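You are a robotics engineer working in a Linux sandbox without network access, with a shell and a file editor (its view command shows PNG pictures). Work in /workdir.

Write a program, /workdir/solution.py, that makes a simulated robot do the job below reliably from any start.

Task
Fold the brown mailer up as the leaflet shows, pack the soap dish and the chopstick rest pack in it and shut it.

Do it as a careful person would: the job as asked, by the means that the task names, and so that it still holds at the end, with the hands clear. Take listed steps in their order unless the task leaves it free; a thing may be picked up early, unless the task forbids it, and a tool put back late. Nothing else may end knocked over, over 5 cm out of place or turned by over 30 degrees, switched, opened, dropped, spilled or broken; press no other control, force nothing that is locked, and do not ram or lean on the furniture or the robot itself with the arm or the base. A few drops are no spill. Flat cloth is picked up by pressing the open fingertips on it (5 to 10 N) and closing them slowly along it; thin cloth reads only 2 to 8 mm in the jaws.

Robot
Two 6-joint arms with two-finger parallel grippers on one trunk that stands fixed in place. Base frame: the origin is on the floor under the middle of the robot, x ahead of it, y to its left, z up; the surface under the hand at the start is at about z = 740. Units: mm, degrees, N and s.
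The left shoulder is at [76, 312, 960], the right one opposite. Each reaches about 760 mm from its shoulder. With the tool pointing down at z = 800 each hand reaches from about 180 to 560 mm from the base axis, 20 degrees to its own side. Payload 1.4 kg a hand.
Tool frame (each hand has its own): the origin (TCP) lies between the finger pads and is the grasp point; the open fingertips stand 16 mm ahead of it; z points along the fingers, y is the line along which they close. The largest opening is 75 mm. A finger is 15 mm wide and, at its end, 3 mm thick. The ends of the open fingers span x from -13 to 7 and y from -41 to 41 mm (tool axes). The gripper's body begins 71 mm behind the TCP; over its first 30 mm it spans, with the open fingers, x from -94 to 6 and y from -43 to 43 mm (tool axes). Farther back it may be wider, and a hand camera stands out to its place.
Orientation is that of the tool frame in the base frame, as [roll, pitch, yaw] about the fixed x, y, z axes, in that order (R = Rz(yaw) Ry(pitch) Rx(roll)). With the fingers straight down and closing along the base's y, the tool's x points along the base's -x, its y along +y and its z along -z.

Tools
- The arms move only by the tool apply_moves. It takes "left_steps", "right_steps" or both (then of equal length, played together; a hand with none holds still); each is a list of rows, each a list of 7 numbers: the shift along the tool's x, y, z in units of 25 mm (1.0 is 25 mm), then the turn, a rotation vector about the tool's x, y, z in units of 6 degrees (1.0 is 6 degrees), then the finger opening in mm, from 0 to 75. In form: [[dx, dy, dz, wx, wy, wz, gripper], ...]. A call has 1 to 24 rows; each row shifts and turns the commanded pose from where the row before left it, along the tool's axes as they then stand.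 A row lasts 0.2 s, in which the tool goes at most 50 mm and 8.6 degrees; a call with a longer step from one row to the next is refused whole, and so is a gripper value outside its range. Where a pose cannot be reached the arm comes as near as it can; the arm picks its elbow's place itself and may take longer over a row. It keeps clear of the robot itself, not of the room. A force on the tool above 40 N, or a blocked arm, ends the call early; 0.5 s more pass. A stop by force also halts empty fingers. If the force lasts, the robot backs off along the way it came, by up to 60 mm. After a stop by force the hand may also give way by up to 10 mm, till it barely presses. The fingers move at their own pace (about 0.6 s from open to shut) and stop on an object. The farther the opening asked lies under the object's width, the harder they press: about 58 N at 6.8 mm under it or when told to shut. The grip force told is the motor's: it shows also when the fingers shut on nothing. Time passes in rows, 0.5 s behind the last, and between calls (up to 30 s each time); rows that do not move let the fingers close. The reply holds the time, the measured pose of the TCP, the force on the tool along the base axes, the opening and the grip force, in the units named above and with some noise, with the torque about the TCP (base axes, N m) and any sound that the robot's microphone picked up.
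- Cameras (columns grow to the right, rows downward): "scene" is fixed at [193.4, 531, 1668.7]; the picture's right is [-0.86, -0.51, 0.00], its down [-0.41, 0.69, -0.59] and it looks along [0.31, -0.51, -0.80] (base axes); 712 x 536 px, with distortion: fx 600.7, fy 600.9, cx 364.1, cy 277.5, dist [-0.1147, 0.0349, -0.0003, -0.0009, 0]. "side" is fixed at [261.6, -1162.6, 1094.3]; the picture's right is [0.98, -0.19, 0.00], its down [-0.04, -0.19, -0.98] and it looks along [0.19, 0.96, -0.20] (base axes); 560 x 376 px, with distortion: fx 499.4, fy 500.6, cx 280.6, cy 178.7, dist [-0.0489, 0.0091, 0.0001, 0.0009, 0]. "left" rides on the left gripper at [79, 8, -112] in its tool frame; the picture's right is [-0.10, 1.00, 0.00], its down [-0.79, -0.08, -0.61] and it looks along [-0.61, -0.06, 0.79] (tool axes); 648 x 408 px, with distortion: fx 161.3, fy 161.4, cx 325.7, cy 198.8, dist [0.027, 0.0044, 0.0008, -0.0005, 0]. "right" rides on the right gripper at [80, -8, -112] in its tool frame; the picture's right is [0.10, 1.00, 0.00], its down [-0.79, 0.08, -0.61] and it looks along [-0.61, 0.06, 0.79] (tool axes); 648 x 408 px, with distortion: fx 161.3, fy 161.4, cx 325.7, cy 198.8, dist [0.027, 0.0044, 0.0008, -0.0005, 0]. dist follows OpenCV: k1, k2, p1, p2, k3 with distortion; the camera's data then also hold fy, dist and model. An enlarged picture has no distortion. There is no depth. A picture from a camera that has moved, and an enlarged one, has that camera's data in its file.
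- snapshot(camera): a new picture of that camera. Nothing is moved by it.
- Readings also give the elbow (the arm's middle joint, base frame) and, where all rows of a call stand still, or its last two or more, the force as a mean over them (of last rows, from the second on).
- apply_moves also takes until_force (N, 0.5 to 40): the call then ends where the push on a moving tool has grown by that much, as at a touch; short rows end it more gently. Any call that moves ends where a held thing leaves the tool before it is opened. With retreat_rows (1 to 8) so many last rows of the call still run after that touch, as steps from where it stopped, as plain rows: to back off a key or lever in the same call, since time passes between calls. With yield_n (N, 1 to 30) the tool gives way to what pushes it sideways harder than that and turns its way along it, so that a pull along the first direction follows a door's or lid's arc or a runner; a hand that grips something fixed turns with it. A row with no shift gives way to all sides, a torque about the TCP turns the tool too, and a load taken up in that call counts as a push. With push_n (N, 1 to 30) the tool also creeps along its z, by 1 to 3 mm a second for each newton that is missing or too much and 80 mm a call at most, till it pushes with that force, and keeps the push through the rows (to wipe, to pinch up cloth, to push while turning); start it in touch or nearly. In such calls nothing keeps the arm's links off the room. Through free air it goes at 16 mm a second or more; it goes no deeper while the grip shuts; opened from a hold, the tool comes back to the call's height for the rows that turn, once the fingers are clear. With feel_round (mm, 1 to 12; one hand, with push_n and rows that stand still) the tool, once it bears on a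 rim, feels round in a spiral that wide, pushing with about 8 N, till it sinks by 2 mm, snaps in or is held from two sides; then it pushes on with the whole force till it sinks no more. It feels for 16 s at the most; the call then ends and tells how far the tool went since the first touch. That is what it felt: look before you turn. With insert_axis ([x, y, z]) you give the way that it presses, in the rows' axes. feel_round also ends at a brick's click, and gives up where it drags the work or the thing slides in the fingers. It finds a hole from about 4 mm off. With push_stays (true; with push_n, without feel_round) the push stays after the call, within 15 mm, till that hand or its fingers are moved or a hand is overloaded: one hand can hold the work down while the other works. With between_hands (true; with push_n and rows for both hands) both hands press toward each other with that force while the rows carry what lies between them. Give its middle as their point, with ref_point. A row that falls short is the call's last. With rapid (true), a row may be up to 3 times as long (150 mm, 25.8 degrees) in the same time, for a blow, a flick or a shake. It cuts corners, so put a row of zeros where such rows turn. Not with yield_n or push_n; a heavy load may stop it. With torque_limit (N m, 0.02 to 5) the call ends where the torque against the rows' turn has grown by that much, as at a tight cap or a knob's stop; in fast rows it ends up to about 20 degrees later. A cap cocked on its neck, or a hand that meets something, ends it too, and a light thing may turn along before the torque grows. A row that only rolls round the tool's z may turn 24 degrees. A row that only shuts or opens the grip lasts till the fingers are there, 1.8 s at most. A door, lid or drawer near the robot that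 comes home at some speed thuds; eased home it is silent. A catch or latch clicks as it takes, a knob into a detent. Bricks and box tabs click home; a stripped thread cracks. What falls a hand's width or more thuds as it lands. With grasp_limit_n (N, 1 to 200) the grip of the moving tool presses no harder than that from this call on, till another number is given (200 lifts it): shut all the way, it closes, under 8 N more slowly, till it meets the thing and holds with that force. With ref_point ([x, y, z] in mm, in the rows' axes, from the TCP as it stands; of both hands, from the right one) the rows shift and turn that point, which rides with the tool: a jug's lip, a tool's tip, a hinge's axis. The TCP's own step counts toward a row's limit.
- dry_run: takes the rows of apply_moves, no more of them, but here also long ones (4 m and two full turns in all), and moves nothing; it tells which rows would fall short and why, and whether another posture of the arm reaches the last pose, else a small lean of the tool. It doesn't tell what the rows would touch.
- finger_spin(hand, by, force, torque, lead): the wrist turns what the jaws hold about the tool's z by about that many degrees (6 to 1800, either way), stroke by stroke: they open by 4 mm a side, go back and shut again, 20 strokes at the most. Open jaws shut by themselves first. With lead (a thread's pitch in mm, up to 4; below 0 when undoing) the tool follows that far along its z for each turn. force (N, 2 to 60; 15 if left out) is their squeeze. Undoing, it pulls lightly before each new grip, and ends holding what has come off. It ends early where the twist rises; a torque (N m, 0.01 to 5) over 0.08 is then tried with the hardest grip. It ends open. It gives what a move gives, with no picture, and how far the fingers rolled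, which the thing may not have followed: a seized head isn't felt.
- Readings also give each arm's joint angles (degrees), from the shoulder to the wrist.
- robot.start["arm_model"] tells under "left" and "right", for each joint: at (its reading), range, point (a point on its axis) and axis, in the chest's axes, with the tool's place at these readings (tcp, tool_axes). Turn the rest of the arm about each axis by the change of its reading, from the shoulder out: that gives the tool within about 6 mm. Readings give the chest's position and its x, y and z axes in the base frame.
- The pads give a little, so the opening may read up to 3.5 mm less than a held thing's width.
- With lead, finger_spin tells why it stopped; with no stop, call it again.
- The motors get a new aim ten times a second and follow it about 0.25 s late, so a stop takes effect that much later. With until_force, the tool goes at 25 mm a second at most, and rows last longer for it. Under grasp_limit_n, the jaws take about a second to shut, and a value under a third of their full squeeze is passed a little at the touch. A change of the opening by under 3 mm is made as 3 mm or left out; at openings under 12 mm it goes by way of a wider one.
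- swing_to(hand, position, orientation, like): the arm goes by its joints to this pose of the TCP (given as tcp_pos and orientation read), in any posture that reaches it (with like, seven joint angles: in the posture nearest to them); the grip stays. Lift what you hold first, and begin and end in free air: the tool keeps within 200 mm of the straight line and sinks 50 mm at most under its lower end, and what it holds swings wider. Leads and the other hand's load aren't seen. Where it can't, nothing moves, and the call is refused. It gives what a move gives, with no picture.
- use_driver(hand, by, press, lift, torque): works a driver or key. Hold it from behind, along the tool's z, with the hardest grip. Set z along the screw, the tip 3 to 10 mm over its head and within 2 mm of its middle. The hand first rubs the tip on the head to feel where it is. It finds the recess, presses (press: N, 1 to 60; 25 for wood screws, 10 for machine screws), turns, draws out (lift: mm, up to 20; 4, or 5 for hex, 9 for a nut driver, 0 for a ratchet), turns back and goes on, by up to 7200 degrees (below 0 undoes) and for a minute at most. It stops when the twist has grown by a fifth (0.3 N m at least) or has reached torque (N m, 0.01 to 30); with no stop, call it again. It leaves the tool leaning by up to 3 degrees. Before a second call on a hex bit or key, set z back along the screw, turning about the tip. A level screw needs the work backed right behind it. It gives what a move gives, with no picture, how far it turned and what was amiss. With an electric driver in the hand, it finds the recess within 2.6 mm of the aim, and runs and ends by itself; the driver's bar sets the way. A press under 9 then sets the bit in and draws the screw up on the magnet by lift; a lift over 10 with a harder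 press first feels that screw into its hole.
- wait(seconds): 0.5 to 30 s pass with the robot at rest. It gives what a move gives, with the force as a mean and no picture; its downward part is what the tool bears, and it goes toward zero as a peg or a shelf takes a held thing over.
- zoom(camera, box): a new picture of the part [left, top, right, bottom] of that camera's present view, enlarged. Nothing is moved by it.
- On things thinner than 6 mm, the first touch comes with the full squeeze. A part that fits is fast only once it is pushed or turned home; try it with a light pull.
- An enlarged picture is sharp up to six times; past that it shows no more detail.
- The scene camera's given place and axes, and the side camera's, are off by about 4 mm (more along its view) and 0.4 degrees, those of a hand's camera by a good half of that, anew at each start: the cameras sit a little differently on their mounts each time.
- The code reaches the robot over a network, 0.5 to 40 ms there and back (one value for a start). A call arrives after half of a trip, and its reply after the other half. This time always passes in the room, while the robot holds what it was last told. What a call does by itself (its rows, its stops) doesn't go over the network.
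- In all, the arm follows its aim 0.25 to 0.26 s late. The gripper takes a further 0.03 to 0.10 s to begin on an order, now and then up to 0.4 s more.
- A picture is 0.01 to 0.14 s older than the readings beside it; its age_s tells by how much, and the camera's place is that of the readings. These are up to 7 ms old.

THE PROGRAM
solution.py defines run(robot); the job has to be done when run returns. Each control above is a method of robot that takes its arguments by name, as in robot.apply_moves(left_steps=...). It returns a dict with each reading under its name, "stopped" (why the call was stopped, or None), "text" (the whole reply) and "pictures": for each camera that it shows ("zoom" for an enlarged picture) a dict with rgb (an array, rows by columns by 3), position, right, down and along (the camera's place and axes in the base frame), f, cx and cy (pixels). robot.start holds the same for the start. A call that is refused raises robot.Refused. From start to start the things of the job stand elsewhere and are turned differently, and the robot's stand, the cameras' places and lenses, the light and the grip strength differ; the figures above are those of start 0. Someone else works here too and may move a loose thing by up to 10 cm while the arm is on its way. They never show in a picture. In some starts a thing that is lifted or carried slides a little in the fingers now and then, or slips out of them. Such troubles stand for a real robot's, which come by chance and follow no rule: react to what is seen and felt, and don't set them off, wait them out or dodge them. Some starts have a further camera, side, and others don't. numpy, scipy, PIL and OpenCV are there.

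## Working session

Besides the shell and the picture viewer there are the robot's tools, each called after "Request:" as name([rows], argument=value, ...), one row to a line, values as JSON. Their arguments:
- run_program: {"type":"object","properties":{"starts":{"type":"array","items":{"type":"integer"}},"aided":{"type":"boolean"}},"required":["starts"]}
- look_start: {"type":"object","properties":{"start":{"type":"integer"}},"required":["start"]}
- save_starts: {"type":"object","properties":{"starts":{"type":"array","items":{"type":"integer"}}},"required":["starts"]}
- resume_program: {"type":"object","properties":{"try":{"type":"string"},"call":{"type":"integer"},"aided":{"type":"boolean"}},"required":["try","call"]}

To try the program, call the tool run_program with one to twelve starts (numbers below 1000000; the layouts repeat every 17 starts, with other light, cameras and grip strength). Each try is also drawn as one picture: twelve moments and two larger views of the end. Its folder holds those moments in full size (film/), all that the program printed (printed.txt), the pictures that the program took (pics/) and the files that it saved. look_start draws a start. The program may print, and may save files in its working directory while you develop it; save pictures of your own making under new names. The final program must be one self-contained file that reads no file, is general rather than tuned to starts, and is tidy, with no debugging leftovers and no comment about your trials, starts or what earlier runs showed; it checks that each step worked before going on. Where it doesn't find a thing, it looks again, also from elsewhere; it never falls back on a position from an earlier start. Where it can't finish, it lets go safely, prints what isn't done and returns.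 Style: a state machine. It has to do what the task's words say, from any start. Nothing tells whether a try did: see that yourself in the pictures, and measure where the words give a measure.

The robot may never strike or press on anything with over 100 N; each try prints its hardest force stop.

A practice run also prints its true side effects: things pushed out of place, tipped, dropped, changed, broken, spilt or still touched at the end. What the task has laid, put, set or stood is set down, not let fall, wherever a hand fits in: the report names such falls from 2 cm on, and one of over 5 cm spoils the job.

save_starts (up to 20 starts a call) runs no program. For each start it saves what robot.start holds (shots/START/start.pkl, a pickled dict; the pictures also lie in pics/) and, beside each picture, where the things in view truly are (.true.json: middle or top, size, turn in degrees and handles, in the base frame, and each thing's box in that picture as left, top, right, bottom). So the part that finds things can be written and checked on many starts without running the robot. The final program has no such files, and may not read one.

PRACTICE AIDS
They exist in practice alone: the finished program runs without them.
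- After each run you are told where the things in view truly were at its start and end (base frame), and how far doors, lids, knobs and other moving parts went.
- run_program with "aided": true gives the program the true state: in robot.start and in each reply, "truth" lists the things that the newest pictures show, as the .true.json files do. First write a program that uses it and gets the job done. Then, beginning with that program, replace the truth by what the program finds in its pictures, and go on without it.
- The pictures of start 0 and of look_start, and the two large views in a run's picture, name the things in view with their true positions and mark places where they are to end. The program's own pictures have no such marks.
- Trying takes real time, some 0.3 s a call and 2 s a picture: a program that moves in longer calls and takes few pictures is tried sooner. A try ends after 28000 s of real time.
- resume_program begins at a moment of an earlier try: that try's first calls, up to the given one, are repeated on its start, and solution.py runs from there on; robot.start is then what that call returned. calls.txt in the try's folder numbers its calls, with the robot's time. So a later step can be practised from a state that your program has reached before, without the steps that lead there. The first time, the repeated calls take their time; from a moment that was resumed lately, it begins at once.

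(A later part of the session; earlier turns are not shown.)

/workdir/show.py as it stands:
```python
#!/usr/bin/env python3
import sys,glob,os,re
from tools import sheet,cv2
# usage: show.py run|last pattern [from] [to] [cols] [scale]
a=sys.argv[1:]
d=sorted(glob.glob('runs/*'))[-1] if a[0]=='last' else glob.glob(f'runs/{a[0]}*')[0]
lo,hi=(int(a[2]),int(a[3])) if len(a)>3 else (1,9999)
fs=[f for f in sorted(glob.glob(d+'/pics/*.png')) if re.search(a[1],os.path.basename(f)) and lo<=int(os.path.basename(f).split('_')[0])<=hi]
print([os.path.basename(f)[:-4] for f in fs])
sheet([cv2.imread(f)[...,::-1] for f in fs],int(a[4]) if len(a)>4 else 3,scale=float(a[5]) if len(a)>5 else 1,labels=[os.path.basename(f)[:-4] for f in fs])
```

```bash
cd /workdir && cat src/base.py src/model.py src/fit.py
```

```text
import math
import time

import cv2
import numpy as np
from scipy import ndimage, optimize
from scipy.spatial.transform import Rotation

HANDS = ("left", "right")
X, Y, Z = np.eye(3)


def vec(*a):
    return np.array(a, float)


def unit(v):
    v = np.asarray(v, float)
    return v / np.linalg.norm(v)


def rot(axis, deg):
    return cv2.Rodrigues(unit(axis) * math.radians(deg))[0]


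def rotvec(R):
    """Rotation vector of R in degrees."""
    return np.degrees(Rotation.from_matrix(R).as_rotvec())


def from_rotvec(w):
    return cv2.Rodrigues(np.radians(np.asarray(w, float)))[0]


def frame(R=None, p=(0, 0, 0)):
    T = np.eye(4)
    if R is not None:
        T[:3, :3] = R
    T[:3, 3] = p
    return T


def inv(T):
    return frame(T[:3, :3].T, -T[:3, :3].T @ T[:3, 3])


def apply(T, pts):
    return np.asarray(pts, float) @ T[:3, :3].T + T[:3, 3]


def about(point, axis, deg):
    R = rot(axis, deg)
    return frame(R, np.asarray(point, float) - R @ point)


def blend(A, B, s):
    R = A[:3, :3] @ from_rotvec(s * rotvec(A[:3, :3].T @ B[:3, :3]))
    return frame(R, A[:3, 3] + s * (B[:3, 3] - A[:3, 3]))


class Kinematics:
    """Forward and inverse kinematics of one arm, from the model that the robot gives."""

    USED = [0, 1, 3, 4, 5, 6]

    def __init__(self, start, hand):
        m = start["arm_model"][hand]
        chest = frame(np.array(start["chest axes"], float).T, start["chest position"])
        self.at = np.array(m["at"])[self.USED]
        self.range = np.array(m["range"])[self.USED]
        self.points = apply(chest, np.array(m["point"])[self.USED])
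        self.axes = np.array([unit(chest[:3, :3] @ m["axis"][i]) for i in self.USED])
        R = Rotation.from_matrix(chest[:3, :3] @ np.array(m["tool_axes"]).T).as_matrix()
        self.tool = frame(R, apply(chest, m["tcp"]))

    def chain(self, q):
        T, points, axes = np.eye(4), [], []
        for p, a, d in zip(self.points, self.axes, q - self.at):
            points.append(apply(T, p))
            axes.append(T[:3, :3] @ a)
            T = T @ about(p, a, d)
        return T @ self.tool, np.array(points), np.array(axes)

    def jacobian(self, q):
        """Tool pose, and its change (mm, degrees) for each degree of each joint."""
        T, points, axes = self.chain(q)
        return T, np.vstack([np.radians(np.cross(axes, T[:3, 3] - points)).T, axes.T])

    def solve(self, T, q=None):
        """Joint angles for a pose, and the degrees left to the nearest limit (below 0: out of reach)."""
        q = np.array(self.at if q is None else q, float)
        w = vec(1, 1, 1, 4, 4, 4)
        for _ in range(60):
            now, J = self.jacobian(q)
            e = np.r_[T[:3, 3] - now[:3, 3], rotvec(T[:3, :3] @ now[:3, :3].T)] * w
            if np.linalg.norm(e) < 0.05:
                return q, float(np.min(np.minimum(q - self.range[:, 0], self.range[:, 1] - q)))
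            J = J * w[:, None]
            dq = np.linalg.solve(J.T @ J + 0.01 * np.eye(6), J.T @ e)
            q = q + dq * min(1.0, 15 / np.abs(dq).max())
            q[2] = max(q[2], -3.0)
        return q, -99.0


# The mailer, in its own frame: x along its length, y toward the lid, z up from the table.
CARD = 2.8


def mirrored(points):
    return [(-u, v) for u, v in reversed(points)]


def make_panels():
    """name -> (parent, a point on the crease, the crease's axis, outline on the flat blank)."""
    def both(half):
        return half + mirrored(half)

    notch = [(10.4 * math.sin(a), -117.5 + 10.4 * math.cos(a)) for a in np.radians([15, 52, 90])]
    panels = {
        "floor": (None, (0, 0), X, both([(98.3, -57.5), (98.3, 57.5)])),
        "front": ("floor", (0, -57.5), -X, both(notch + [(95.2, -117.5), (95.2, -57.5)])),
        "back": ("floor", (0, 57.5), X, both([(95.2, 57.5), (95.2, 117.6)])),
        "lid": ("back", (0, 117.6), X, both([(87.4, 117.6), (87.4, 229.6)])),
        "tuck": ("lid", (0, 229.3), X, both([(82.7, 229.6), (82.7, 261.5), (81.0, 270.0), (76.2, 277.1),
                                             (69.1, 281.8), (60.7, 283.5)])),
    }
    ear = [(95.2, 61.1), (144.6, 61.1), (148.6, 65.0), (148.6, 99.8), (123.9, 113.8), (95.2, 116.0)]
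    tab = [(223.3, 19.6), (226.3, 21.6), (226.3, 39.0), (223.3, 41.0)]
    sides = {
        "front_ear": ("front", 95.0, [(u, -v) for u, v in reversed(ear)]),
        "back_ear": ("back", 95.0, ear),
        "outer": ("floor", 98.3, [(98.3, -57.5), (103.5, -59.0), (158.6, -59.0),
                                  (158.6, 59.0), (103.5, 59.0), (98.3, 57.5)]),
        "top": ("outer", 158.3, [(158.6, -55.2), (165.0, -55.0), (165.0, 55.0), (158.6, 55.2)]),
        "inner": ("top", 165.0, [(165.0, -55.0), (223.3, -51.8)] + [(u, -v) for u, v in reversed(tab)] + tab
                  + [(223.3, 51.8), (165.0, 55.0)]),
        "wing": ("lid", 87.0, [(87.4, 120.9), (95.7, 122.3), (104.3, 126.3), (113.0, 133.0), (120.7, 141.6),
                               (129.0, 153.3), (138.3, 167.3), (138.3, 205.2), (87.4, 223.0)]),
    }
    for sign, tag in ((1, "R"), (-1, "L")):
        for name, (parent, u, outline) in sides.items():
            panels[name + tag] = (parent + tag if parent in sides else parent, (sign * u, 0), -sign * Y,
                                  outline if sign > 0 else mirrored(outline))
    return panels


PANELS = make_panels()
CREASES = [name for name in PANELS if name != "floor"]
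SLOTS = [[(a * 89.6, b * 18.3), (a * 89.6, b * 42.3), (a * 94.2, b * 42.3), (a * 94.2, b * 18.3)][::a * b]
         for a in (1, -1) for b in (1, -1)]


def panel_frames(angles):
    """For each panel, the motion that takes it from the flat blank to its folded place."""
    frames = {"floor": np.eye(4)}
    for name in CREASES:
        parent, point, axis, _ = PANELS[name]
        frames[name] = frames[parent] @ about(vec(*point, CARD / 2), axis, angles.get(name, 0.0))
    return frames


class View:
    """A picture with its camera."""

    def __init__(self, picture):
        self.rgb = np.ascontiguousarray(picture["rgb"], np.uint8)
        axes = np.array([picture["right"], picture["down"], picture["along"]], float).T
        self.pose = frame(Rotation.from_matrix(axes).as_matrix(), picture["position"])
        self.f = vec(picture["f"], picture.get("fy", picture["f"]))
        self.c = vec(picture["cx"], picture["cy"])
        self.dist = np.array(picture.get("dist", np.zeros(5)), float)
        self.size = vec(self.rgb.shape[1], self.rgb.shape[0])
        self.covered = np.zeros(self.rgb.shape[:2], bool)
        self.given, self.pivot, self.offset = self.pose.copy(), self.pose[:3, 3].copy(), np.zeros(6)
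        self.doubt = np.diag(vec(4, 4, 4, 0.4, 0.4, 0.4) ** 2)

    def distort(self, n):
        k1, k2, p1, p2, k3 = self.dist
        x, y = n[..., 0], n[..., 1]
        r = x * x + y * y
        g = 1 + r * (k1 + r * (k2 + r * k3))
        return np.stack([x * g + 2 * p1 * x * y + p2 * (r + 2 * x * x),
                         y * g + p1 * (r + 2 * y * y) + 2 * p2 * x * y], -1)

    def pixels(self, local):
        """Pixels of points given in the camera's own frame."""
        return self.distort(local[..., :2] / np.maximum(local[..., 2:], 1.0)) * self.f + self.c

    def project(self, points):
        return self.pixels(apply(inv(self.pose), points))

    def rays(self, px):
        d = (np.asarray(px, float) - self.c) / self.f
        n = d.copy()
        for _ in range(25):
            n = n + 0.6 * (d - self.distort(n))
        return np.concatenate([n, np.ones_like(n[..., :1])], -1) @ self.pose[:3, :3].T

    def on_plane(self, px, z):
        r = self.rays(px)
        return self.pose[:3, 3] + r * ((z - self.pose[2, 3]) / r[..., 2:])


NAMES = list(PANELS)
RASTER_ORIGIN = vec(-240, -130)


def make_raster():
    """The flat blank at 2 px a millimetre; each pixel holds its panel's number plus one."""
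    raster = np.zeros((860, 960), np.uint8)
    shapes = [(PANELS[name][3], i + 1) for i, name in enumerate(NAMES)] + [(slot, 0) for slot in SLOTS]
    for outline, value in shapes:
        cv2.fillPoly(raster, [np.round((np.array(outline) - RASTER_ORIGIN) * 2).astype(np.int32)], value)
    return raster


RASTER = make_raster()


def panel_at(uv):
    """Number of the panel at these places of the flat blank, or -1."""
    ij = np.round((np.nan_to_num(uv).clip(-999, 999) - RASTER_ORIGIN) * 2).astype(int)
    return RASTER[ij[..., 1].clip(0, RASTER.shape[0] - 1), ij[..., 0].clip(0, RASTER.shape[1] - 1)].astype(int) - 1


def make_rim():
    """Points along all outlines: panel, place, outward normal, and the panel beyond a crease (-1 at a cut)."""
    rows = []
    for i, name in enumerate(NAMES):
        for outline in [PANELS[name][3]] + (SLOTS if name == "floor" else []):
            corners = np.array(outline, float)
            for a, b in zip(corners, np.roll(corners, -1, 0)):
                count = int(np.linalg.norm(b - a) / 4 + 0.3)
                for s in (np.arange(count) + 0.5) / max(count, 1):
                    p, n = a + s * (b - a), unit([b[1] - a[1], a[0] - b[0]])
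                    if panel_at(p + 1.2 * n) == i:
                        n = -n
                    rows.append([i, *p, *n, panel_at(p + 1.2 * n)])
    rows = np.array(rows)
    return rows[:, 0].astype(int), rows[:, 1:3], rows[:, 3:5], rows[:, 5].astype(int)


RIM_PANEL, RIM_AT, RIM_OUT, RIM_BEYOND = make_rim()


def carried_by(crease):
    """Which panels move when this crease is folded."""
    def moves(name):
        return name is not None and (name == crease or moves(PANELS[name][0]))
    return np.array([moves(name) for name in NAMES])


CARRIED = {name: carried_by(name) for name in CREASES}


def hidden(points, own, frames, eye):
    """Which of the points lie behind another panel, seen from the eye."""
    out = np.zeros(len(points), bool)
    for i, T in enumerate(frames):
        back = inv(T)
        p, e = apply(back, points) - Z * CARD / 2, apply(back, eye) - Z * CARD / 2
        across = (p[:, 2] * e[2] < 0) & (own != i) & (np.abs(p[:, 2]) > 0.5)
        s = p[across, 2:] / (p[across, 2:] - e[2])
        out[across] |= panel_at((p[across] + s * (e - p[across]))[:, :2]) == i
    return out


def hand_hulls(grip):
    """Convex parts of a gripper in its tool frame."""
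    def slab(x0, x1, y0, y1, z):
        return [(x, y, z) for x in (x0, x1) for y in (y0, y1)]

    parts = []
    for s in (1, -1):
        y = s * grip / 2
        levels = [slab(-6, 5, y, y + 3 * s, 16), slab(-13, 7, y, y + 7 * s, 0),
                  slab(-46, 7, y, y + 21 * s, -42), slab(-94, 7, y, y + 27 * s, -62), slab(-94, 7, y, y + 27 * s, -72)]
        parts += [a + b for a, b in zip(levels, levels[1:])]
    parts.append(slab(-94, 7, -45, 45, -70) + slab(-94, 7, -45, 45, -96))
    ring = [(-44 + 33 * math.cos(a), 33 * math.sin(a)) for a in np.radians(np.arange(0, 360, 45))]
    parts.append([(x, y, z) for x, y in ring for z in (-96, -215)])
    return [np.array(part, float) for part in parts]


def chroma(rgb):
    log = np.log(rgb.astype(np.float32) + 6)
    return np.stack([log[..., 0] - log[..., 1], log[..., 1] - log[..., 2]], -1)


def sample(image, px):
    px = np.asarray(px, np.float32)
    return cv2.remap(image, px[..., 0], px[..., 1], cv2.INTER_LINEAR, borderMode=cv2.BORDER_REPLICATE)


def cover(view, hulls, margin):
    """Mark what these convex bodies hide in the view."""
    mask = np.zeros(view.rgb.shape[:2], np.uint8)
    for hull in hulls:
        local = apply(inv(view.pose), hull)
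        near, far = local[local[:, 2] < 12], local[local[:, 2] >= 12]
        cuts = [a + (b - a) * (12 - a[2]) / (b[2] - a[2]) for a in near for b in far]
        if len(far):
            local = np.vstack([far] + cuts)
            n = local[:, :2] / local[:, 2:]
            scale = np.maximum(1, np.linalg.norm(n, axis=1, keepdims=True) / np.linalg.norm(view.c / view.f))
            px = view.distort(n / scale) * scale * view.f + view.c
            cv2.fillConvexPoly(mask, cv2.convexHull(np.round(px).astype(np.int32)), 1)
    view.covered |= cv2.dilate(mask, np.ones((2 * margin + 1,) * 2, np.uint8)) > 0


def in_sight(view, points, border=4):
    """Pixels of the points, and which of them lie in the picture and clear of the robot."""
    local = apply(inv(view.pose), points)
    px = view.pixels(local)
    ok = (local[:, 2] > 15) & np.all((px > border) & (px < view.size - 1 - border), 1)
    ok &= np.all(np.abs(local[:, :2] * view.f / np.maximum(local[:, 2:], 1) + view.c - px) < 200, 1)
    ij = px[ok].round().astype(int)
    ok[ok] = ~view.covered[ij[:, 1], ij[:, 0]]
    return px, ok


class Mailer:
    """Where the mailer lies and how far each crease is folded."""

    def __init__(self, pose, angles=None):
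        self.pose = pose.copy()
        self.angles = {name: 0.0 for name in CREASES}
        self.angles.update(angles or {})

    def copy(self, **angles):
        return Mailer(self.pose, {**self.angles, **angles})

    def frames(self):
        frames = panel_frames(self.angles)
        return np.array([self.pose @ frames[name] for name in NAMES])

    @property
    def yaw(self):
        return math.degrees(math.atan2(self.pose[1, 0], self.pose[0, 0]))


def facing_points(frames, panels, uv, eye):
    """Points on the faces that the panels turn to the eye, and how squarely the eye sees them."""
    T = frames[panels]
    side = np.einsum("ni,ni->n", T[:, :3, 2], eye - T[:, :3, 3]) - CARD / 2
    local = np.column_stack([uv, np.where(side > 0, CARD, 0.0)])
    points = np.einsum("nij,nj->ni", T[:, :3, :3], local) + T[:, :3, 3]
    return points, np.abs(side) / np.linalg.norm(points - eye, axis=1)


GRID = np.stack(np.meshgrid(np.arange(-222.0, 225, 6), np.arange(-114.0, 283, 6)), -1).reshape(-1, 2)
GRID = GRID[np.all([panel_at(GRID + d) >= 0 for d in ((0, 0), (3, 0), (-3, 0), (0, 3), (0, -3))], 0)]
GRID_PANEL = panel_at(GRID)


def learn_card(view, mailer):
    """Take the card's colour from where the mailer should be, and rate each pixel by it."""
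    smooth = cv2.GaussianBlur(view.rgb.astype(np.float32), (0, 0), 0.7)
    tint, light = chroma(smooth), smooth.mean(2)
    px, ok = in_sight(view, facing_points(mailer.frames(), GRID_PANEL, GRID, view.pose[:3, 3])[0])
    ij = px[ok].round().astype(int)
    tints, lights = tint[ij[:, 1], ij[:, 0]], light[ij[:, 1], ij[:, 0]]
    brown = (tints[:, 0] > 0.04) & (tints[:, 1] > 0.17) & (lights > 35)
    centre, level = vec(0.22, 0.36), 130.0
    if brown.sum() > 20:
        centre, level = np.median(tints[brown], 0), np.percentile(lights[brown], 75)
    d = tint - centre
    d = np.where(d > 0, d / 2, d)
    view.card = (np.exp(-(np.sum(d * d, -1) / 0.13 ** 2) ** 2) * np.clip(light / level * 8 - 1.2, 0, 1)).astype(np.float32)
    view.tone = (np.sqrt(smooth / level)).astype(np.float32)


def rim_in_view(view, mailer, frames):
    """The outline points that this view should show: their numbers, places, pixels and normals in the picture."""
    eye = view.pose[:3, 3]
    points, square = facing_points(frames, RIM_PANEL, RIM_AT, eye)
    px, ok = in_sight(view, points)
    folded = np.einsum("ni,ni->n", frames[RIM_PANEL, :3, 2], frames[RIM_BEYOND, :3, 2]) < 0.7
    outside = np.einsum("ni,ni->n", frames[RIM_PANEL, :3, 2], eye - points) < 0
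    ok &= (square > 0.06) & ((RIM_BEYOND < 0) | (folded & outside))
    ok[ok] = ~hidden(points[ok], RIM_PANEL[ok], frames, eye)
    index = np.flatnonzero(ok)
    points, px, R, out = points[ok], px[ok], frames[RIM_PANEL[ok], :3, :2], RIM_OUT[ok]
    along = view.project(points + np.einsum("nij,nj->ni", R, out[:, ::-1] * (1, -1))) - px
    outward = view.project(points + np.einsum("nij,nj->ni", R, out)) - px
    length = np.linalg.norm(along, axis=1) + 1e-9
    normal = along[:, ::-1] * (1, -1) / length[:, None]
    normal *= np.sign(np.sum(normal * outward, 1))[:, None]
    return index, points, px, normal, np.minimum(1.0, length)


def edge_strength(view, px, normal, reach):
    """How much each place along the normals looks like the end of a card face."""
    steps = np.arange(-reach - 3, reach + 3.01, 0.5)
    line = px[:, None] + steps[None, :, None] * normal[:, None]
    along = normal[:, None, ::-1] * (1, -1)
    tone = sum(sample(view.tone, line + s * along) for s in (-1.2, 0, 1.2)) / 3
    card = sample(view.card, line)
    free = sample((~view.covered).astype(np.float32), line)
    jump = np.linalg.norm(tone[:, 8:-4] - tone[:, 4:-8], axis=2)
    return steps[6:-6], jump, np.maximum(card[:, :-12], card[:, 2:-10]) * free[:, 12:] * free[:, :-12]


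def match_edges(view, px, normal, reach):
    """Distance along each normal to the likeliest edge, and the trust in it."""
    steps, jump, inside = edge_strength(view, px, normal, reach)
    peak = (jump >= np.roll(jump, 1, 1)) & (jump > np.roll(jump, -1, 1))
    peak[:, [0, -1]] = False
    score = peak * inside * np.clip((jump - 0.025) / 0.08, 0, 1)
    best = np.argmax(score * np.exp(-0.5 * (steps / (0.7 * reach)) ** 2), 1).clip(1, len(steps) - 2)
    rows = np.arange(len(px))
    a, b, c = jump[rows, best - 1], jump[rows, best], jump[rows, best + 1]
    shift = np.clip(0.5 * (a - c) / np.minimum(a - 2 * b + c, -1e-6), -1, 1)
    return steps[best] + 0.5 * shift, score[rows, best]


def twist(centre, x):
    """A small motion: a shift, and a turn in degrees about the centre."""
    R = from_rotvec(x[3:])
    return frame(R, centre - R @ centre + x[:3])


def fit_mailer(views, guess, slack, loose, reaches=(14, 14, 10, 10, 7, 5, 4, 3, 3)):
    """Fit the mailer's pose, its loose creases and the cameras' poses to the edges in the views.

    slack holds how far the pose may be off (mm and degrees), loose the same for each crease, and
    view.doubt the covariance of each camera's pose. Returns the mailer; the views are corrected in place.
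    """
    creases = list(loose)
    first = 6 + len(creases)
    n = first + 6 * len(views)
    prior = np.zeros((n, n))
    prior[:first, :first] = np.diag(1 / np.r_[slack, [loose[c] for c in creases]] ** 2)
    for k, view in enumerate(views):
        prior[first + 6 * k:first + 6 * k + 6, first + 6 * k:first + 6 * k + 6] = np.linalg.inv(view.doubt)
    x = np.zeros(n)
    for k, view in enumerate(views):
        x[first + 6 * k:first + 6 * k + 6] = view.offset
    mailer = guess.copy()
    for reach in reaches:
        frames = mailer.frames()
        H, g = prior.copy(), -prior @ x
        found, sought = np.zeros(len(NAMES)), np.zeros(len(NAMES))
        for k, view in enumerate(views):
            index, points, px, normal, share = rim_in_view(view, mailer, frames)
            view.found = 0.0
            if len(index) == 0:
                continue
            gap, trust = match_edges(view, px, normal, reach)
            slope = np.stack([np.sum((view.project(points + 0.1 * d) - px) * normal, 1) * 10 for d in (X, Y, Z)], 1)
            J = np.zeros((len(index), n))
            J[:, :3], J[:, 3:6] = slope, np.radians(np.cross(points - mailer.pose[:3, 3], slope))
            for j, name in enumerate(creases):
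                T = frames[NAMES.index(name)]
                arm = points - apply(T, vec(*PANELS[name][1], CARD / 2))
                swing = np.radians(np.cross(T[:3, :3] @ PANELS[name][2], arm))
                J[:, 6 + j] = np.sum(swing * slope, 1) * CARRIED[name][RIM_PANEL[index]]
            c = first + 6 * k
            J[:, c:c + 3], J[:, c + 3:c + 6] = -slope, -np.radians(np.cross(points - view.pivot, slope))
            noise = 0.7 + 0.3 * reach
            weight = share * trust / (1 + (gap / (0.25 * reach)) ** 2) / noise ** 2
            weight *= np.where(RIM_BEYOND[index] < 0, 1.0, 0.3)
            H += J.T @ (J * weight[:, None])
            g += J.T @ (weight * gap)
            good = share * (trust > 0.3) * (np.abs(gap) < 1.5)
            found += np.bincount(RIM_PANEL[index], good, len(NAMES))
            sought += np.bincount(RIM_PANEL[index], share, len(NAMES))
            view.found, view.sought = good.sum(), share.sum()
        x += np.linalg.solve(H, g)
        mailer = Mailer(twist(guess.pose[:3, 3], x[:6]) @ guess.pose, guess.angles)
        for j, name in enumerate(creases):
            mailer.angles[name] += x[6 + j]
        for k, view in enumerate(views):
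            view.offset = x[first + 6 * k:first + 6 * k + 6].copy()
            view.pose = twist(view.pivot, view.offset) @ view.given
    mailer.spread = dict(zip(creases, np.sqrt(np.diag(np.linalg.inv(H)))[6:first]))
    mailer.found, mailer.sought = dict(zip(NAMES, found)), dict(zip(NAMES, sought))
    mailer.quality = found.sum() / max(sought.sum(), 1.0)
    return mailer
```

```bash
cd /workdir && cat src/rig.py exp/dev.py exp/common.py exp/e5.py
```

```text
TABLE = 740.0
TIP = frame(None, (0, 0, 16))
DOWN = np.diag([-1.0, 1.0, -1.0])
GIVE = np.degrees(1 / vec(80, 80, 80, 20, 20, 20))    # degrees that each joint yields to one N m
DRAG = vec(0.15, 0.45, 0.5, 0.3, 0.15, 0.25)          # degrees that each joint trails by friction


class Trouble(Exception):
    """A step cannot be done."""


def skew(a):
    return np.array([[0, -a[2], a[1]], [a[2], 0, -a[0]], [-a[1], a[0], 0]])


def shifted(T, d):
    return frame(T[:3, :3], T[:3, 3] + d)


class Aim:
    """A pose for the fingertips, with the opening and the force that they are to exert there."""

    def __init__(self, pose, grip=None, force=(0, 0, 0), pace=30.0):
        self.pose, self.grip, self.force, self.pace = pose, grip, np.array(force, float), pace


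class Arm:
    """One arm: its readings, its calibration, and the rows that take its fingertips along a path."""

    def __init__(self, start, hand):
        self.hand = hand
        self.side = 1 if hand == "right" else -1
        self.kin = Kinematics(start, hand)
        self.bias, self.sag, self.mount = np.zeros(6), np.zeros(3), np.zeros(6)
        self.read(start)
        self.command, self.q_aim, self.trim = self.reading.copy(), self.q.copy(), np.zeros(6)
        self.aim = Aim(self.tip, self.width)
        self.camera = inv(self.reading) @ View(start["pictures"][hand]).pose

    def read(self, reply):
        R = Rotation.from_euler("xyz", reply[self.hand + "_orientation"], degrees=True).as_matrix()
        self.reading = frame(R, reply[self.hand + "_tcp_pos"])
        self.q = self.kin.solve(self.reading, np.array(reply[self.hand + "_joint angles"])[Kinematics.USED])[0]
        self.force = np.array(reply[self.hand + "_ft_force"], float)
        self.width = float(np.clip(reply[self.hand + "_grip_width"], 0, 75))

    def levers(self, q):
        """How far the hand hangs out from the three lifting joints, in metres."""
        _, points, axes = self.kin.chain(q)
        hand = points[5] + 80 * self.side * axes[5]
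        return np.einsum("ni,ni->n", np.cross(hand - points[1:4], -Z), axes[1:4]) / 1000

    def error(self, q):
        return self.bias + np.r_[0, self.sag * self.levers(q), 0, 0]

    @property
    def tool(self):
        return self.kin.chain(self.q + self.error(self.q))[0]

    @property
    def tip(self):
        return self.tool @ TIP

    def joints_for(self, pose, near=None):
        q, room = self.kin.solve(pose @ inv(TIP), self.q_aim if near is None else near)
        return q - self.error(q), room

    def row(self, aim, nudge=None):
        """The row that leads to this aim, allowing for the joints' friction and softness."""
        q, room = self.joints_for(aim.pose)
        if room < 0:
            raise Trouble(f"the {self.hand} hand cannot reach {np.round(aim.pose[:3, 3])}")
        step = q - self.q_aim
        self.trim += (DRAG * np.sign(step) - self.trim) * (1 - np.exp(-np.abs(step) / 0.3))
        if nudge is not None:
            self.trim += nudge
        _, points, axes = self.kin.chain(q)
        torque = np.einsum("ni,ni->n", np.cross(aim.pose[:3, 3] - points, aim.force), axes) / 1000
        command = self.kin.chain(q + self.trim + GIVE * torque)[0]
        change = inv(self.command) @ command
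        excess = max(np.linalg.norm(change[:3, 3]) / 49, np.linalg.norm(rotvec(change[:3, :3])) / 8.5, 1.0)
        command = blend(self.command, command, 1 / excess)
        change = inv(self.command) @ command
        self.command, self.q_aim, self.aim = command, q, aim
        return [float(x) for x in (*change[:3, 3] / 25, *rotvec(change[:3, :3]) / 6, aim.grip)]

    def spread(self, aims):
        """Fill in the aims so that each is one row from the last."""
        out, last = [], self.aim
        for aim in aims:
            grip = last.grip if aim.grip is None else aim.grip
            push = np.linalg.norm(aim.force - last.force)
            turn = np.linalg.norm(rotvec(last.pose[:3, :3].T @ aim.pose[:3, :3]))
            count = max(1, math.ceil(max(np.linalg.norm(aim.pose[:3, 3] - last.pose[:3, 3]) / aim.pace,
                                         (turn + push) / 6.0, push / 3.0) - 1e-6))
            out += [Aim(blend(last.pose, aim.pose, s), grip, last.force + s * (aim.force - last.force))
                    for s in np.arange(1, count + 1) / count]
            last = out[-1]
        return out


class Rig:
    """The robot with both arms and its cameras."""

    def __init__(self, robot):
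        self.robot = robot
        self.arms = {hand: Arm(robot.start, hand) for hand in HANDS}
        self.fixed = {name: np.zeros(6) for name in robot.start["pictures"] if name not in HANDS}
        self.calibrated = False
        self.heard = ""

    def send(self, rows, **options):
        reply = self.robot.apply_moves(**{hand + "_steps": r for hand, r in rows.items()}, **options)
        for arm in self.arms.values():
            arm.read(reply)
        self.heard += reply["text"]
        if reply["stopped"] or "out of reach" in reply["text"]:
            raise Trouble(reply["stopped"] or "a pose was out of reach")
        return reply

    def move(self, paths, **options):
        """Play a list of aims for each of the given arms, together."""
        paths = {arm: arm.spread(aims) for arm, aims in paths.items()}
        count = max(map(len, paths.values()))
        for first in range(0, count, 24):
            rows = {arm.hand: [arm.row(path[min(i, len(path) - 1)]) for i in range(first, min(first + 24, count))]
                    for arm, path in paths.items()}
            self.send(rows, **options)

    def settle(self, arms, tolerance=1.2, tries=2):
        """Nudge the joints until the readings are at the aim."""
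        for _ in range(tries):
            off = [arm for arm in arms if np.linalg.norm(arm.tip[:3, 3] - arm.aim.pose[:3, 3]) > tolerance]
            if not off:
                break
            self.send({arm.hand: [arm.row(arm.aim, 0.6 * np.clip(arm.q_aim - arm.q, -1, 1))] for arm in off})

    def view(self, camera, picture=None):
        """A picture, with the camera's pose corrected and the grippers marked in it."""
        view = View(picture or self.robot.snapshot(camera=camera)["pictures"][camera])
        view.name = camera
        if camera in HANDS:
            arm = self.arms[camera]
            view.given = arm.tool @ twist(arm.camera[:3, 3], arm.mount) @ arm.camera
            view.pivot = arm.tip[:3, 3]
            mm, degrees = (1.2, 0.35) if self.calibrated else (8, 4)
            loaded = 1 + np.linalg.norm(arm.aim.force) / 6
            view.doubt = np.diag(np.repeat([mm * loaded, degrees * loaded], 3) ** 2)
        else:
            view.given = twist(view.pivot, self.fixed[camera]) @ view.pose
            if self.calibrated:
                view.doubt = np.diag(np.repeat([0.4, 0.02], 3) ** 2)
        view.pose = view.given.copy()
        cover(view, [apply(arm.tool, hull) for arm in self.arms.values() for hull in hand_hulls(arm.width)], 3)
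        return view

    def calibrate(self, sightings, pose):
        """Find the joints' and cameras' errors from views of the flat blank, each fitted to the given pose.

        A sighting is a fitted view with the joint readings at its time. Returns the blank's corrected pose.
        """
        start = {"left": 0, "right": 15, **{name: 36 + 6 * i for i, name in enumerate(self.fixed)}}
        arm_prior = [2.5] * 6 + [1.5] * 3 + [2.0] * 3 + [0.25] * 3
        prior = np.array(arm_prior * 2 + [30, 30, 1, 0.01, 0.01, 10] + [4, 4, 4, 0.4, 0.4, 0.4] * len(self.fixed))

        def take(x):
            for hand, arm in self.arms.items():
                arm.bias, arm.sag, arm.mount = np.split(x[start[hand]:start[hand] + 15], [6, 9])
            for name in self.fixed:
                self.fixed[name] = x[start[name]:start[name] + 6]
            return twist(pose[:3, 3], x[30:36])

        def misfit(x):
            shift, out = take(x), [x / prior]
            for view, q in sightings:
                if view.name in HANDS:
                    arm = self.arms[view.name]
                    camera = arm.kin.chain(q + arm.error(q))[0] @ twist(arm.camera[:3, 3], arm.mount) @ arm.camera
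                    centre, scale = view.pivot, np.repeat([0.7, 0.2], 3)
                else:
                    camera = twist(view.pivot, self.fixed[view.name]) @ view.given
                    centre, scale = pose[:3, 3], np.repeat([0.3, 0.3], 3)
                gap = shift @ view.pose @ inv(camera)
                out.append(np.r_[apply(gap, centre) - centre, rotvec(gap[:3, :3])] / scale)
            return np.concatenate(out)

        x = np.zeros(len(prior))
        J = np.array([misfit(d) for d in np.eye(len(x)) * 0.01]).T * 100 - 100 * misfit(x)[:, None]
        for _ in range(5):
            x = x - np.linalg.lstsq(J, misfit(x), rcond=None)[0]
        self.misfit = float(np.sqrt(np.mean(misfit(x)[len(x):] ** 2)))
        self.calibrated = True
        for arm in self.arms.values():
            arm.aim = Aim(arm.kin.chain(arm.q_aim + arm.error(arm.q_aim))[0] @ TIP, arm.aim.grip)
        return take(x) @ pose


def attitude(heading, lean=0.0, roll=0.0, sway=0.0):
    """Tool axes: fingers down, rolled about themselves, tips leaning ahead (and swayed left), then headed."""
    return rot(Z, heading) @ rot(X, sway) @ rot(Y, -lean) @ rot(Z, roll) @ DOWN


CELL = 4.0
MAP = np.stack(np.meshgrid(np.arange(-60, 1000, CELL), np.arange(-760, 760, CELL), indexing="ij"), -1)


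def from_above(view, z):
    """The view laid on the level z, cell by cell of the map, and where it shows that level."""
    points = np.column_stack([MAP.reshape(-1, 2), np.full(MAP[..., 0].size, z)])
    px, ok = in_sight(view, points, 1)
    smooth = cv2.GaussianBlur(view.rgb.astype(np.float32), (0, 0), 0.8)
    return sample(smooth, px.reshape(MAP.shape)), ok.reshape(MAP.shape[:2])


def is_table(rgb):
    tint = chroma(rgb)
    return (tint[..., 0] < -0.1) & (tint[..., 1] > -0.05) & (rgb.mean(-1) > 20)


def is_card(rgb):
    tint = chroma(rgb)
    return (tint[..., 0] > 0.06) & (tint[..., 1] > 0.2) & (tint.sum(-1) > 0.38) & (rgb.mean(-1) > 35)


def find_blank(views):
    """The flat blank's rough pose: where its shape covers the most card and the least table."""
    votes = np.zeros(MAP.shape[:2], np.float32)
    for view in views:
        rgb, seen = from_above(view, TABLE + CARD)
        votes += seen * (is_card(rgb).astype(np.float32) - is_table(rgb))
    half = 80
    cells = np.stack(np.meshgrid(*[np.arange(-half, half + 1) * CELL] * 2, indexing="ij"), -1)
    best = (-np.inf, None)
    for yaw in range(-180, 180, 3):
        shape = (panel_at(cells @ rot(Z, yaw)[:2, :2]) >= 0).astype(np.float32)
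        pattern = 2 * shape - cv2.dilate(shape, cv2.getStructuringElement(cv2.MORPH_ELLIPSE, (15, 15)))
        score = cv2.filter2D(votes, -1, pattern, borderType=cv2.BORDER_CONSTANT)
        score[(MAP[..., 0] < 180) | (MAP[..., 0] > 700)] = -np.inf
        at = np.unravel_index(np.argmax(score), score.shape)
        if score[at] > best[0]:
            best = (score[at], frame(rot(Z, yaw), (*MAP[at], TABLE)))
    return Mailer(best[1])


import pickle, os, traceback
np.set_printoptions(suppress=True,precision=1,linewidth=200)
class Counter:
    def __init__(s,robot,n=0): s._r=robot; s.n=n; s.start=robot.start; s.Refused=robot.Refused; s.truth={}; s.log=[]; s.t=0
    def __getattr__(s,name):
        f=getattr(s._r,name)
        def call(**kw):
            s.n+=1
            r=f(**kw)
            s.t=r.get('time',s.t)
            for t in r.get('truth') or []: s.truth[t['name']]=t
            s.log.append((s.n,name,kw,{k:v for k,v in r.items() if k!='pictures'}))
            for line in r['text'].split('\n'):
                if name=='apply_moves' and not line.startswith(('left_','right_','chest','time','stops so','left joints','right joints')): print('   !',s.n,line)
            return r
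        return call
SHORT={'front wall':'front','back wall':'back','lid':'lid','tuck flap':'tuck'}
for a,b in (('right','R'),('left','L')):
    for c,d in (('front ear','front_ear'),('back ear','back_ear'),('outer wall','outer'),('wall top','top'),('inner wall','inner'),('lid wing','wing')): SHORT[a+' '+c]=d+b
def tr(robot):
    T=robot.truth; robot.truth={}
    m=T.get('brown mailer')
    return (f"box {m['centre']} {m['yaw']} t{m['tilt']} " if m else '')+' '.join(f"{SHORT[k[13:]]}={t['now']:.0f}" for k,t in sorted(T.items()) if abs(t.get('now',0))>0.5)
def st(rig,tag=''):
    print(f'[{rig.robot.n} {rig.robot.t:.0f}s] {tag}',' | '.join(f"{a.hand[0]} {a.tip[:3,3]} e{a.tip[:3,3]-a.aim.pose[:3,3]} F{a.force}" for a in rig.arms.values()))
def checkpoint(rig,*things):
    r=rig.robot; rig.robot=None
    def plain(o):
        if isinstance(o,(Rig,Arm,Kinematics,Aim,Mailer)): return ('@',type(o).__name__,plain(o.__dict__))
        if isinstance(o,dict): return {k:plain(v) for k,v in o.items()}
        if isinstance(o,list): return [plain(v) for v in o]
        return o
    pickle.dump(plain([rig,*things]),open(f'cp{r.n}.pkl','wb')); rig.robot=r; print('CHECKPOINT',r.n)
def restore(robot):
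    import base64
    def rich(o):
        if isinstance(o,tuple) and len(o)==3 and isinstance(o[0],str) and o[0]=='@':
            x=object.__new__(globals()[o[1]]); x.__dict__.update(rich(o[2])); return x
        if isinstance(o,dict): return {k:rich(v) for k,v in o.items()}
        if isinstance(o,list): return [rich(v) for v in o]
        return o
    out=rich(pickle.loads(base64.b64decode(STATE))); out[0].robot=robot; robot.n=STATE_N
    return out
import builtins
OUT=[]
def print(*a,**k): OUT.append(' '.join(map(str,a)))
def run(robot):
    robot=Counter(robot);t=time.time()
    try: main(robot)
    except Exception as e: print('EXC',repr(e),[(f.name,f.lineno) for f in traceback.extract_tb(e.__traceback__)])
    pickle.dump(robot.log,open('log.pkl','wb'))
    open('out.txt','w').write('\n'.join(OUT)+'\n'); builtins.print('real',round(time.time()-t),OUT[-1][:200])


FLAT=[15,15,.01,.01,.01,5]
def park(arm): return Aim(frame(attitude(0),(280,-arm.side*380,930)),pace=40)
def calib(rig):
    L,R=rig.arms['left'],rig.arms['right']
    V=[rig.view(c,p) for c,p in rig.robot.start['pictures'].items()]
    m=find_blank([v for v in V if v.name!='side'])
    for v in V: learn_card(v,m)
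    m=fit_mailer(V,m,FLAT,{})
    c=apply(m.pose,(0,60,0));S=[]
    for k,(dx,dy,z,lean,roll,sway) in enumerate([(0,170,110,0,0,0),(-60,110,50,25,-45,10),(0,140,60,15,60,0),(30,150,40,20,10,40),(-40,130,60,10,100,0),(0,260,100,10,20,0)]):
        P={}
        for a in (L,R):
            p=vec(np.clip(c[0],350,450)+dx,np.clip(c[1],-60,60)-a.side*dy,TABLE+z)
            P[a]=[Aim(frame(attitude(a.side*25,lean,a.side*roll,a.side*sway),p),0)]
        rig.move(P)
        for cam in list(HANDS)+(list(rig.fixed) if k==5 else []):
            v=rig.view(cam);learn_card(v,m);f=fit_mailer([v],m,[1e-3]*6,{},reaches=(24,24,18,14,10,10,7,5,4,3,3))
            if f.quality>.7: S.append((v,rig.arms[cam].q.copy() if cam in HANDS else None))
            else: print('bad',cam,f.quality)
    m=Mailer(rig.calibrate(S,m.pose))
    print('cal',rig.misfit,m.pose[:3,3],m.yaw,[(a.bias,a.sag,a.mount) for a in (L,R)],rig.fixed,tr(rig.robot))
    return m
def look(rig,m,cams,loose={},slack=FLAT,tag=''):
    V=[rig.view(c) for c in cams]
    for v in V: learn_card(v,m)
    f=fit_mailer(V,m,slack,loose)
    print(f'[{rig.robot.n}] look {tag}',f.pose[:3,3],round(f.yaw,1),'q%.2f'%f.quality,' '.join(f'{k}={f.angles[k]:.0f}' for k in loose),[v.offset[:3] for v in V if v.name in HANDS],'TRUE',tr(rig.robot))
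    return f
def zoom(rig,cam,p,size):
    v=View(rig.pics[cam]);c=v.project(np.array(p,float));r=size*v.f[0]/np.linalg.norm(p-v.pose[:3,3])
    rig.robot.zoom(camera=cam,box=[int(max(0,c[0]-r*1.3)),int(max(0,c[1]-r)),int(min(v.size[0],c[0]+r*1.3)),int(min(v.size[1],c[1]+r))])
def refind(rig,cams):
    V=[rig.view(c) for c in cams]
    m=find_blank(V)
    for v in V: learn_card(v,m)
    f=fit_mailer(V,m,FLAT,{})
    print(f'[{rig.robot.n}] refind',f.pose[:3,3],round(f.yaw,1),'q%.2f'%f.quality,'TRUE',tr(rig.robot))
    return f
DEPTH=ndimage.distance_transform_edt(RASTER>0)/2
def depth(uv):
    ij=np.round((np.asarray(uv)[:2]-RASTER_ORIGIN)*2).astype(int);return DEPTH[ij[1],ij[0]]
def drag2(rig,m,goal,N=5):
    C=frame(None,(0,60,0));turn=rotvec(goal[:3,:3]@m.pose[:3,:3].T)[2]
    poses=[blend(m.pose@C,goal@C,s)@inv(C) for s in np.linspace(0,1,13)]
    A={};Bq={};Cq={}
    for arm in rig.arms.values():
        d=m.pose[:3,:3].T@rot(Z,-turn/2)@(-arm.side*Y)
        uv=next(p for p in [vec(0,60,CARD+1)+r*d for r in range(160,60,-5)] if depth(p)>14)
        P=[frame(attitude(arm.side*25,10,0,arm.side*10),apply(B,uv)) for B in poses]
        A[arm]=[Aim(shifted(P[0],Z*30),0),Aim(P[0],pace=10),Aim(P[0],force=-N*Z)]
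        Bq[arm]=[Aim(b,force=-N*Z+0.7*N*unit(b[:3,3]-a[:3,3])*min(1,.5+k/2)) for k,(a,b) in enumerate(zip(P,P[1:]))]
        Cq[arm]=[Aim(P[-1]),Aim(shifted(P[-1],Z*60))]
    rig.move(A);rig.move(Bq);st(rig,'drag');rig.move(Cq)
    return refind(rig,['scene','left','right'])
def main(robot):
    rig,m=restore(robot);L,R=rig.arms['left'],rig.arms['right']
    m=drag2(rig,m,frame(rot(Z,-86),(420,0,TABLE)),N=3)
    B=m.pose
    H=frame(attitude(0,10,0,-25),apply(B,(-30,0,CARD)))
    A=attitude(0,15,90,15)
    def arc(a,r): return apply(B,(45,-57.5-r*math.cos(math.radians(a)),z0+r*math.sin(math.radians(a))))
    def rad(a): return B[:3,:3]@vec(0,math.cos(math.radians(a)),-math.sin(math.radians(a)))
    z0=3.5
    T=frame(A,arc(0,66.5))
    rig.move({R:[Aim(shifted(T,Z*40),0)]})
    rig.move({L:[Aim(shifted(H,Z*40),0),Aim(H,pace=10),Aim(H,force=-15*Z)],R:[Aim(shifted(T,6*Z),pace=10)]});st(rig,'hover')
    m=look(rig,m,['scene','right','left'])
    checkpoint(rig,m)
    rig.move({R:[Aim(T,pace=3),Aim(T,force=-1.5*Z)]});st(rig,'down')
    z0=R.tip[2,3]-TABLE
    zoom(rig,'side',arc(0,60),40)
    m=look(rig,m,['right'],slack=[.01]*6)
    rig.move({R:[Aim(frame(A,arc(0,62.5)),force=-.5*Z+2*rad(0),pace=2),Aim(frame(A,arc(0,62.5)),force=-.5*Z+5*rad(0))]});st(rig,'in')
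    zoom(rig,'side',arc(0,60),40)
    m=look(rig,m,['scene','right'])
    a0=0
    for a1 in (10,30,60,90):
        rig.move({R:[Aim(frame(A,arc(a,62.5)),force=5*rad(a)+1.0*rad(a-90)) for a in np.arange(a0+5,a1+1,5)]});st(rig,f'arc{a1}');a0=a1
        zoom(rig,'side',arc(0,40)+Z*30,60);print(tr(robot))
    rig.move({R:[Aim(shifted(R.aim.pose,(-15,0,10))),Aim(shifted(R.aim.pose,(-30,-20,30)))]})
    zoom(rig,'side',arc(0,40)+Z*30,60);print(tr(robot))
    robot.wait(seconds=5)
    robot.snapshot(camera='scene');print(tr(robot))
    checkpoint(rig,m)
```

Request:
resume_program(try="009_start12", call=26, aided=true)

```text
start 12: the program ran to its end; ended at 60 s after 30 calls; force stops 0; side effects: post box is still touched; picture: runs/010_start12/film.png
truly, at the start (base frame, mm): brown mailer middle [384.0, -7.0, 741.0], turned -128.0 degrees; soap dish middle [530.0, 313.0, 749.0], turned 112.0 degrees; brown mailer inside top [387.0, -9.0, 743.0], turned -128.0 degrees; chopstick rest pack middle [433.0, -319.0, 748.0], turned 134.0 degrees; brown mailer right back ear middle [379.0, -155.0, 741.0], turned to 0.0 degrees (shut 90.0, open 0.0); brown mailer right outer wall middle [306.0, -109.0, 741.0], turned to -0.0 degrees (shut 90.0, open 0.0); brown mailer right wall top middle [285.0, -135.0, 741.0], turned to 0.0 degrees (shut 90.0, open 0.0); brown mailer right inner wall middle [265.0, -161.0, 741.0], turned to 0.0 degrees (shut 90.0, open 0.0); brown mailer right lid wing middle [456.0, -200.0, 741.0], turned to 0.0 degrees (shut 90.0, open 0.0); brown mailer back wall middle [453.0, -60.0, 741.0], turned to -0.0 degrees (shut 90.0, open 0.0); brown mailer right front ear middle [242.0, -50.0, 741.0], turned to -0.0 degrees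 (shut 90.0, open 0.0); brown mailer lid middle [521.0, -113.0, 741.0], turned to -0.0 degrees (shut 90.0, open 0.0); brown mailer front wall middle [315.0, 46.0, 741.0], turned to 0.0 degrees (shut 90.0, open 0.0); brown mailer tuck flap middle [587.0, -163.0, 741.0], turned to -0.0 degrees (shut 90.0, open 0.0); brown mailer left back ear middle [526.0, 36.0, 741.0], turned to 0.0 degrees (shut 90.0, open 0.0); brown mailer left lid wing middle [589.0, -27.0, 741.0], turned to 0.0 degrees (shut 90.0, open 0.0)
truly, at the end (base frame, mm): brown mailer middle [412.0, 2.0, 741.0], turned -95.0 degrees; soap dish middle [530.0, 313.0, 749.0], turned 112.0 degrees; brown mailer inside top [416.0, 1.0, 743.0], turned -95.0 degrees; chopstick rest pack middle [433.0, -319.0, 748.0], turned 134.0 degrees; brown mailer left outer wall middle [423.0, 130.0, 742.0], turned to 0.0 degrees (shut 90.0, open 0.0); brown mailer front wall middle [325.0, 9.0, 742.0], turned to 0.9 degrees (shut 90.0, open 0.0); brown mailer back wall middle [500.0, -6.0, 742.0], turned to 0.0 degrees (shut 90.0, open 0.0); brown mailer left front ear middle [337.0, 129.0, 742.0], turned to 0.0 degrees (shut 90.0, open 0.0); brown mailer right front ear middle [316.0, -111.0, 742.0], turned to 0.0 degrees (shut 90.0, open 0.0); brown mailer left back ear middle [508.0, 114.0, 742.0], turned to 0.0 degrees (shut 90.0, open 0.0); brown mailer left wall top middle [426.0, 163.0, 742.0], turned to 0.1 degrees (shut 90.0, open 0.0); brown mailer right outer wall middle [402.0, -126.0, 741.0], turned to -0.0 degrees (shut 90.0, open 0.0); brown mailer left inner wall middle [429.0, 196.0, 742.0], turned to -0.0 degrees (shut 90.0, open 0.0); brown mailer right wall top middle [399.0, -160.0, 741.0], turned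 to 0.0 degrees (shut 90.0, open 0.0); brown mailer lid middle [585.0, -13.0, 742.0], turned to -0.0 degrees (shut 90.0, open 0.0); brown mailer right back ear middle [488.0, -125.0, 742.0], turned to 0.0 degrees (shut 90.0, open 0.0)
truly, parts that move: brown mailer right back ear turns from 90 (shut) to 0 (open) degrees: 0 at the start, 0 to 0 on the way, 0 at the end; brown mailer right outer wall turns from 90 (shut) to 0 (open) degrees: -0 at the start, -0 to -0 on the way, -0 at the end; brown mailer right wall top turns from 90 (shut) to 0 (open) degrees: 0 at the start, 0 to 0 on the way, 0 at the end; brown mailer right inner wall turns from 90 (shut) to 0 (open) degrees: 0 at the start, 0 to 0 on the way, 0 at the end; brown mailer right lid wing turns from 90 (shut) to 0 (open) degrees: 0 at the start, 0 to 0 on the way, 0 at the end; brown mailer back wall turns from 90 (shut) to 0 (open) degrees: -0 at the start, -0 to -0 on the way, 0 at the end; brown mailer right front ear turns from 90 (shut) to 0 (open) degrees: -0 at the start, -0 to -0 on the way, 0 at the end; brown mailer lid turns from 90 (shut) to 0 (open) degrees: -0 at the start, -0 to -0 on the way, -0 at the end
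real 39 CHECKPOINT 56
```

```bash
cd /workdir && ./p; ./show.py last zoom 1 999 4 0.85
```

```text
runs/010_start12
[28 36s] drag l [468.7 84.9 744.5] e[0.8 1.6 0.7] F[-4.1 0.4 2.7] | r [483.5 -78.1 746.2] e[-8.3 -3.2 2.4] F[-6.6 -2.3 3. ]
[32] refind [410. 4.7 740. ] -94.9 q0.98 TRUE box [412.0, 2.0, 742.0] -95.0 t0
[34 44s] hover l [409.3 36.1 741.7] e[-3.3 1.5 -1.1] F[1.1 2.4 16.6] | r [280.2 -32.4 747.6] e[-2.5 -2.8 -1.9] F[0. 0.1 0.1]
[37] look [409.5 4.8 740. ] -94.9 q0.96 [([0.8, -0.2, -0.7]), ([1.1, 0.1, 2.3])] TRUE box [412.0, 2.0, 741.0] -95.0 t0
CHECKPOINT 37
[38 46s] down l [409.3 36.1 741.7] e[-3.3 1.5 -1.1] F[-0.2 1.3 16.5] | r [279.7 -31.9 743.7] e[-2.9 -2.4 0.2] F[-1.3 -0.5 4.6]
[40] look [409.5 4.8 740. ] -94.9 q0.99 [([1.6, -0.3, -0.6])] TRUE box [412.0, 2.0, 741.0] -95.0 t0
[41 47s] in l [409.3 36.1 741.7] e[-3.3 1.5 -1.1] F[0. 2.6 16.7] | r [288.3 -31.5 744.7] e[1.7 -1.6 1. ] F[-3.9 -1.4 0.1]
[44] look [409.9 4.6 740. ] -94.8 q0.95 [([-1. , 0.8, -1.3])] TRUE box [412.0, 2.0, 741.0] -95.0 t0
[45 48s] arc10 l [409.4 36. 741.8] e[-3.2 1.4 -1. ] F[0. 3.5 15.7] | r [305.2 -24.5 764.3] e[17.7 5.5 9.8] F[-0.4 0.4 -0.9]
box [412.0, 2.0, 741.0] -95.0 t0 front=1
[47 50s] arc30 l [409.4 36. 741.8] e[-3.2 1.4 -1. ] F[1.1 2.7 16. ] | r [310.7 -29.5 780.3] e[15.7 1.1 5.3] F[0.3 -0.3 -0.6]
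box [412.0, 2.0, 741.0] -95.0 t0 front=1
[49 51s] arc60 l [409.4 36. 741.8] e[-3.2 1.4 -1. ] F[-0.4 1. 15.7] | r [325. -37.5 795.9] e[7.3 -4.9 -1.9] F[-1.3 0.7 -0.1]
box [412.0, 2.0, 741.0] -95.0 t0 front=1
[51 53s] arc90 l [409.4 36. 741.8] e[-3.2 1.4 -1. ] F[0.2 1.9 16. ] | r [343.2 -43.8 795.1] e[-5.7 -8.5 -11.1] F[-0.5 -0.7 0.3]
box [412.0, 2.0, 741.0] -95.0 t0 front=1
box [412.0, 2.0, 741.0] -95.0 t0 front=1
box [412.0, 2.0, 741.0] -95.0 t0 front=1
CHECKPOINT 56
['048_zoom', '051_zoom', '055_zoom', '057_zoom', '059_zoom', '062_zoom', '064_zoom']
```

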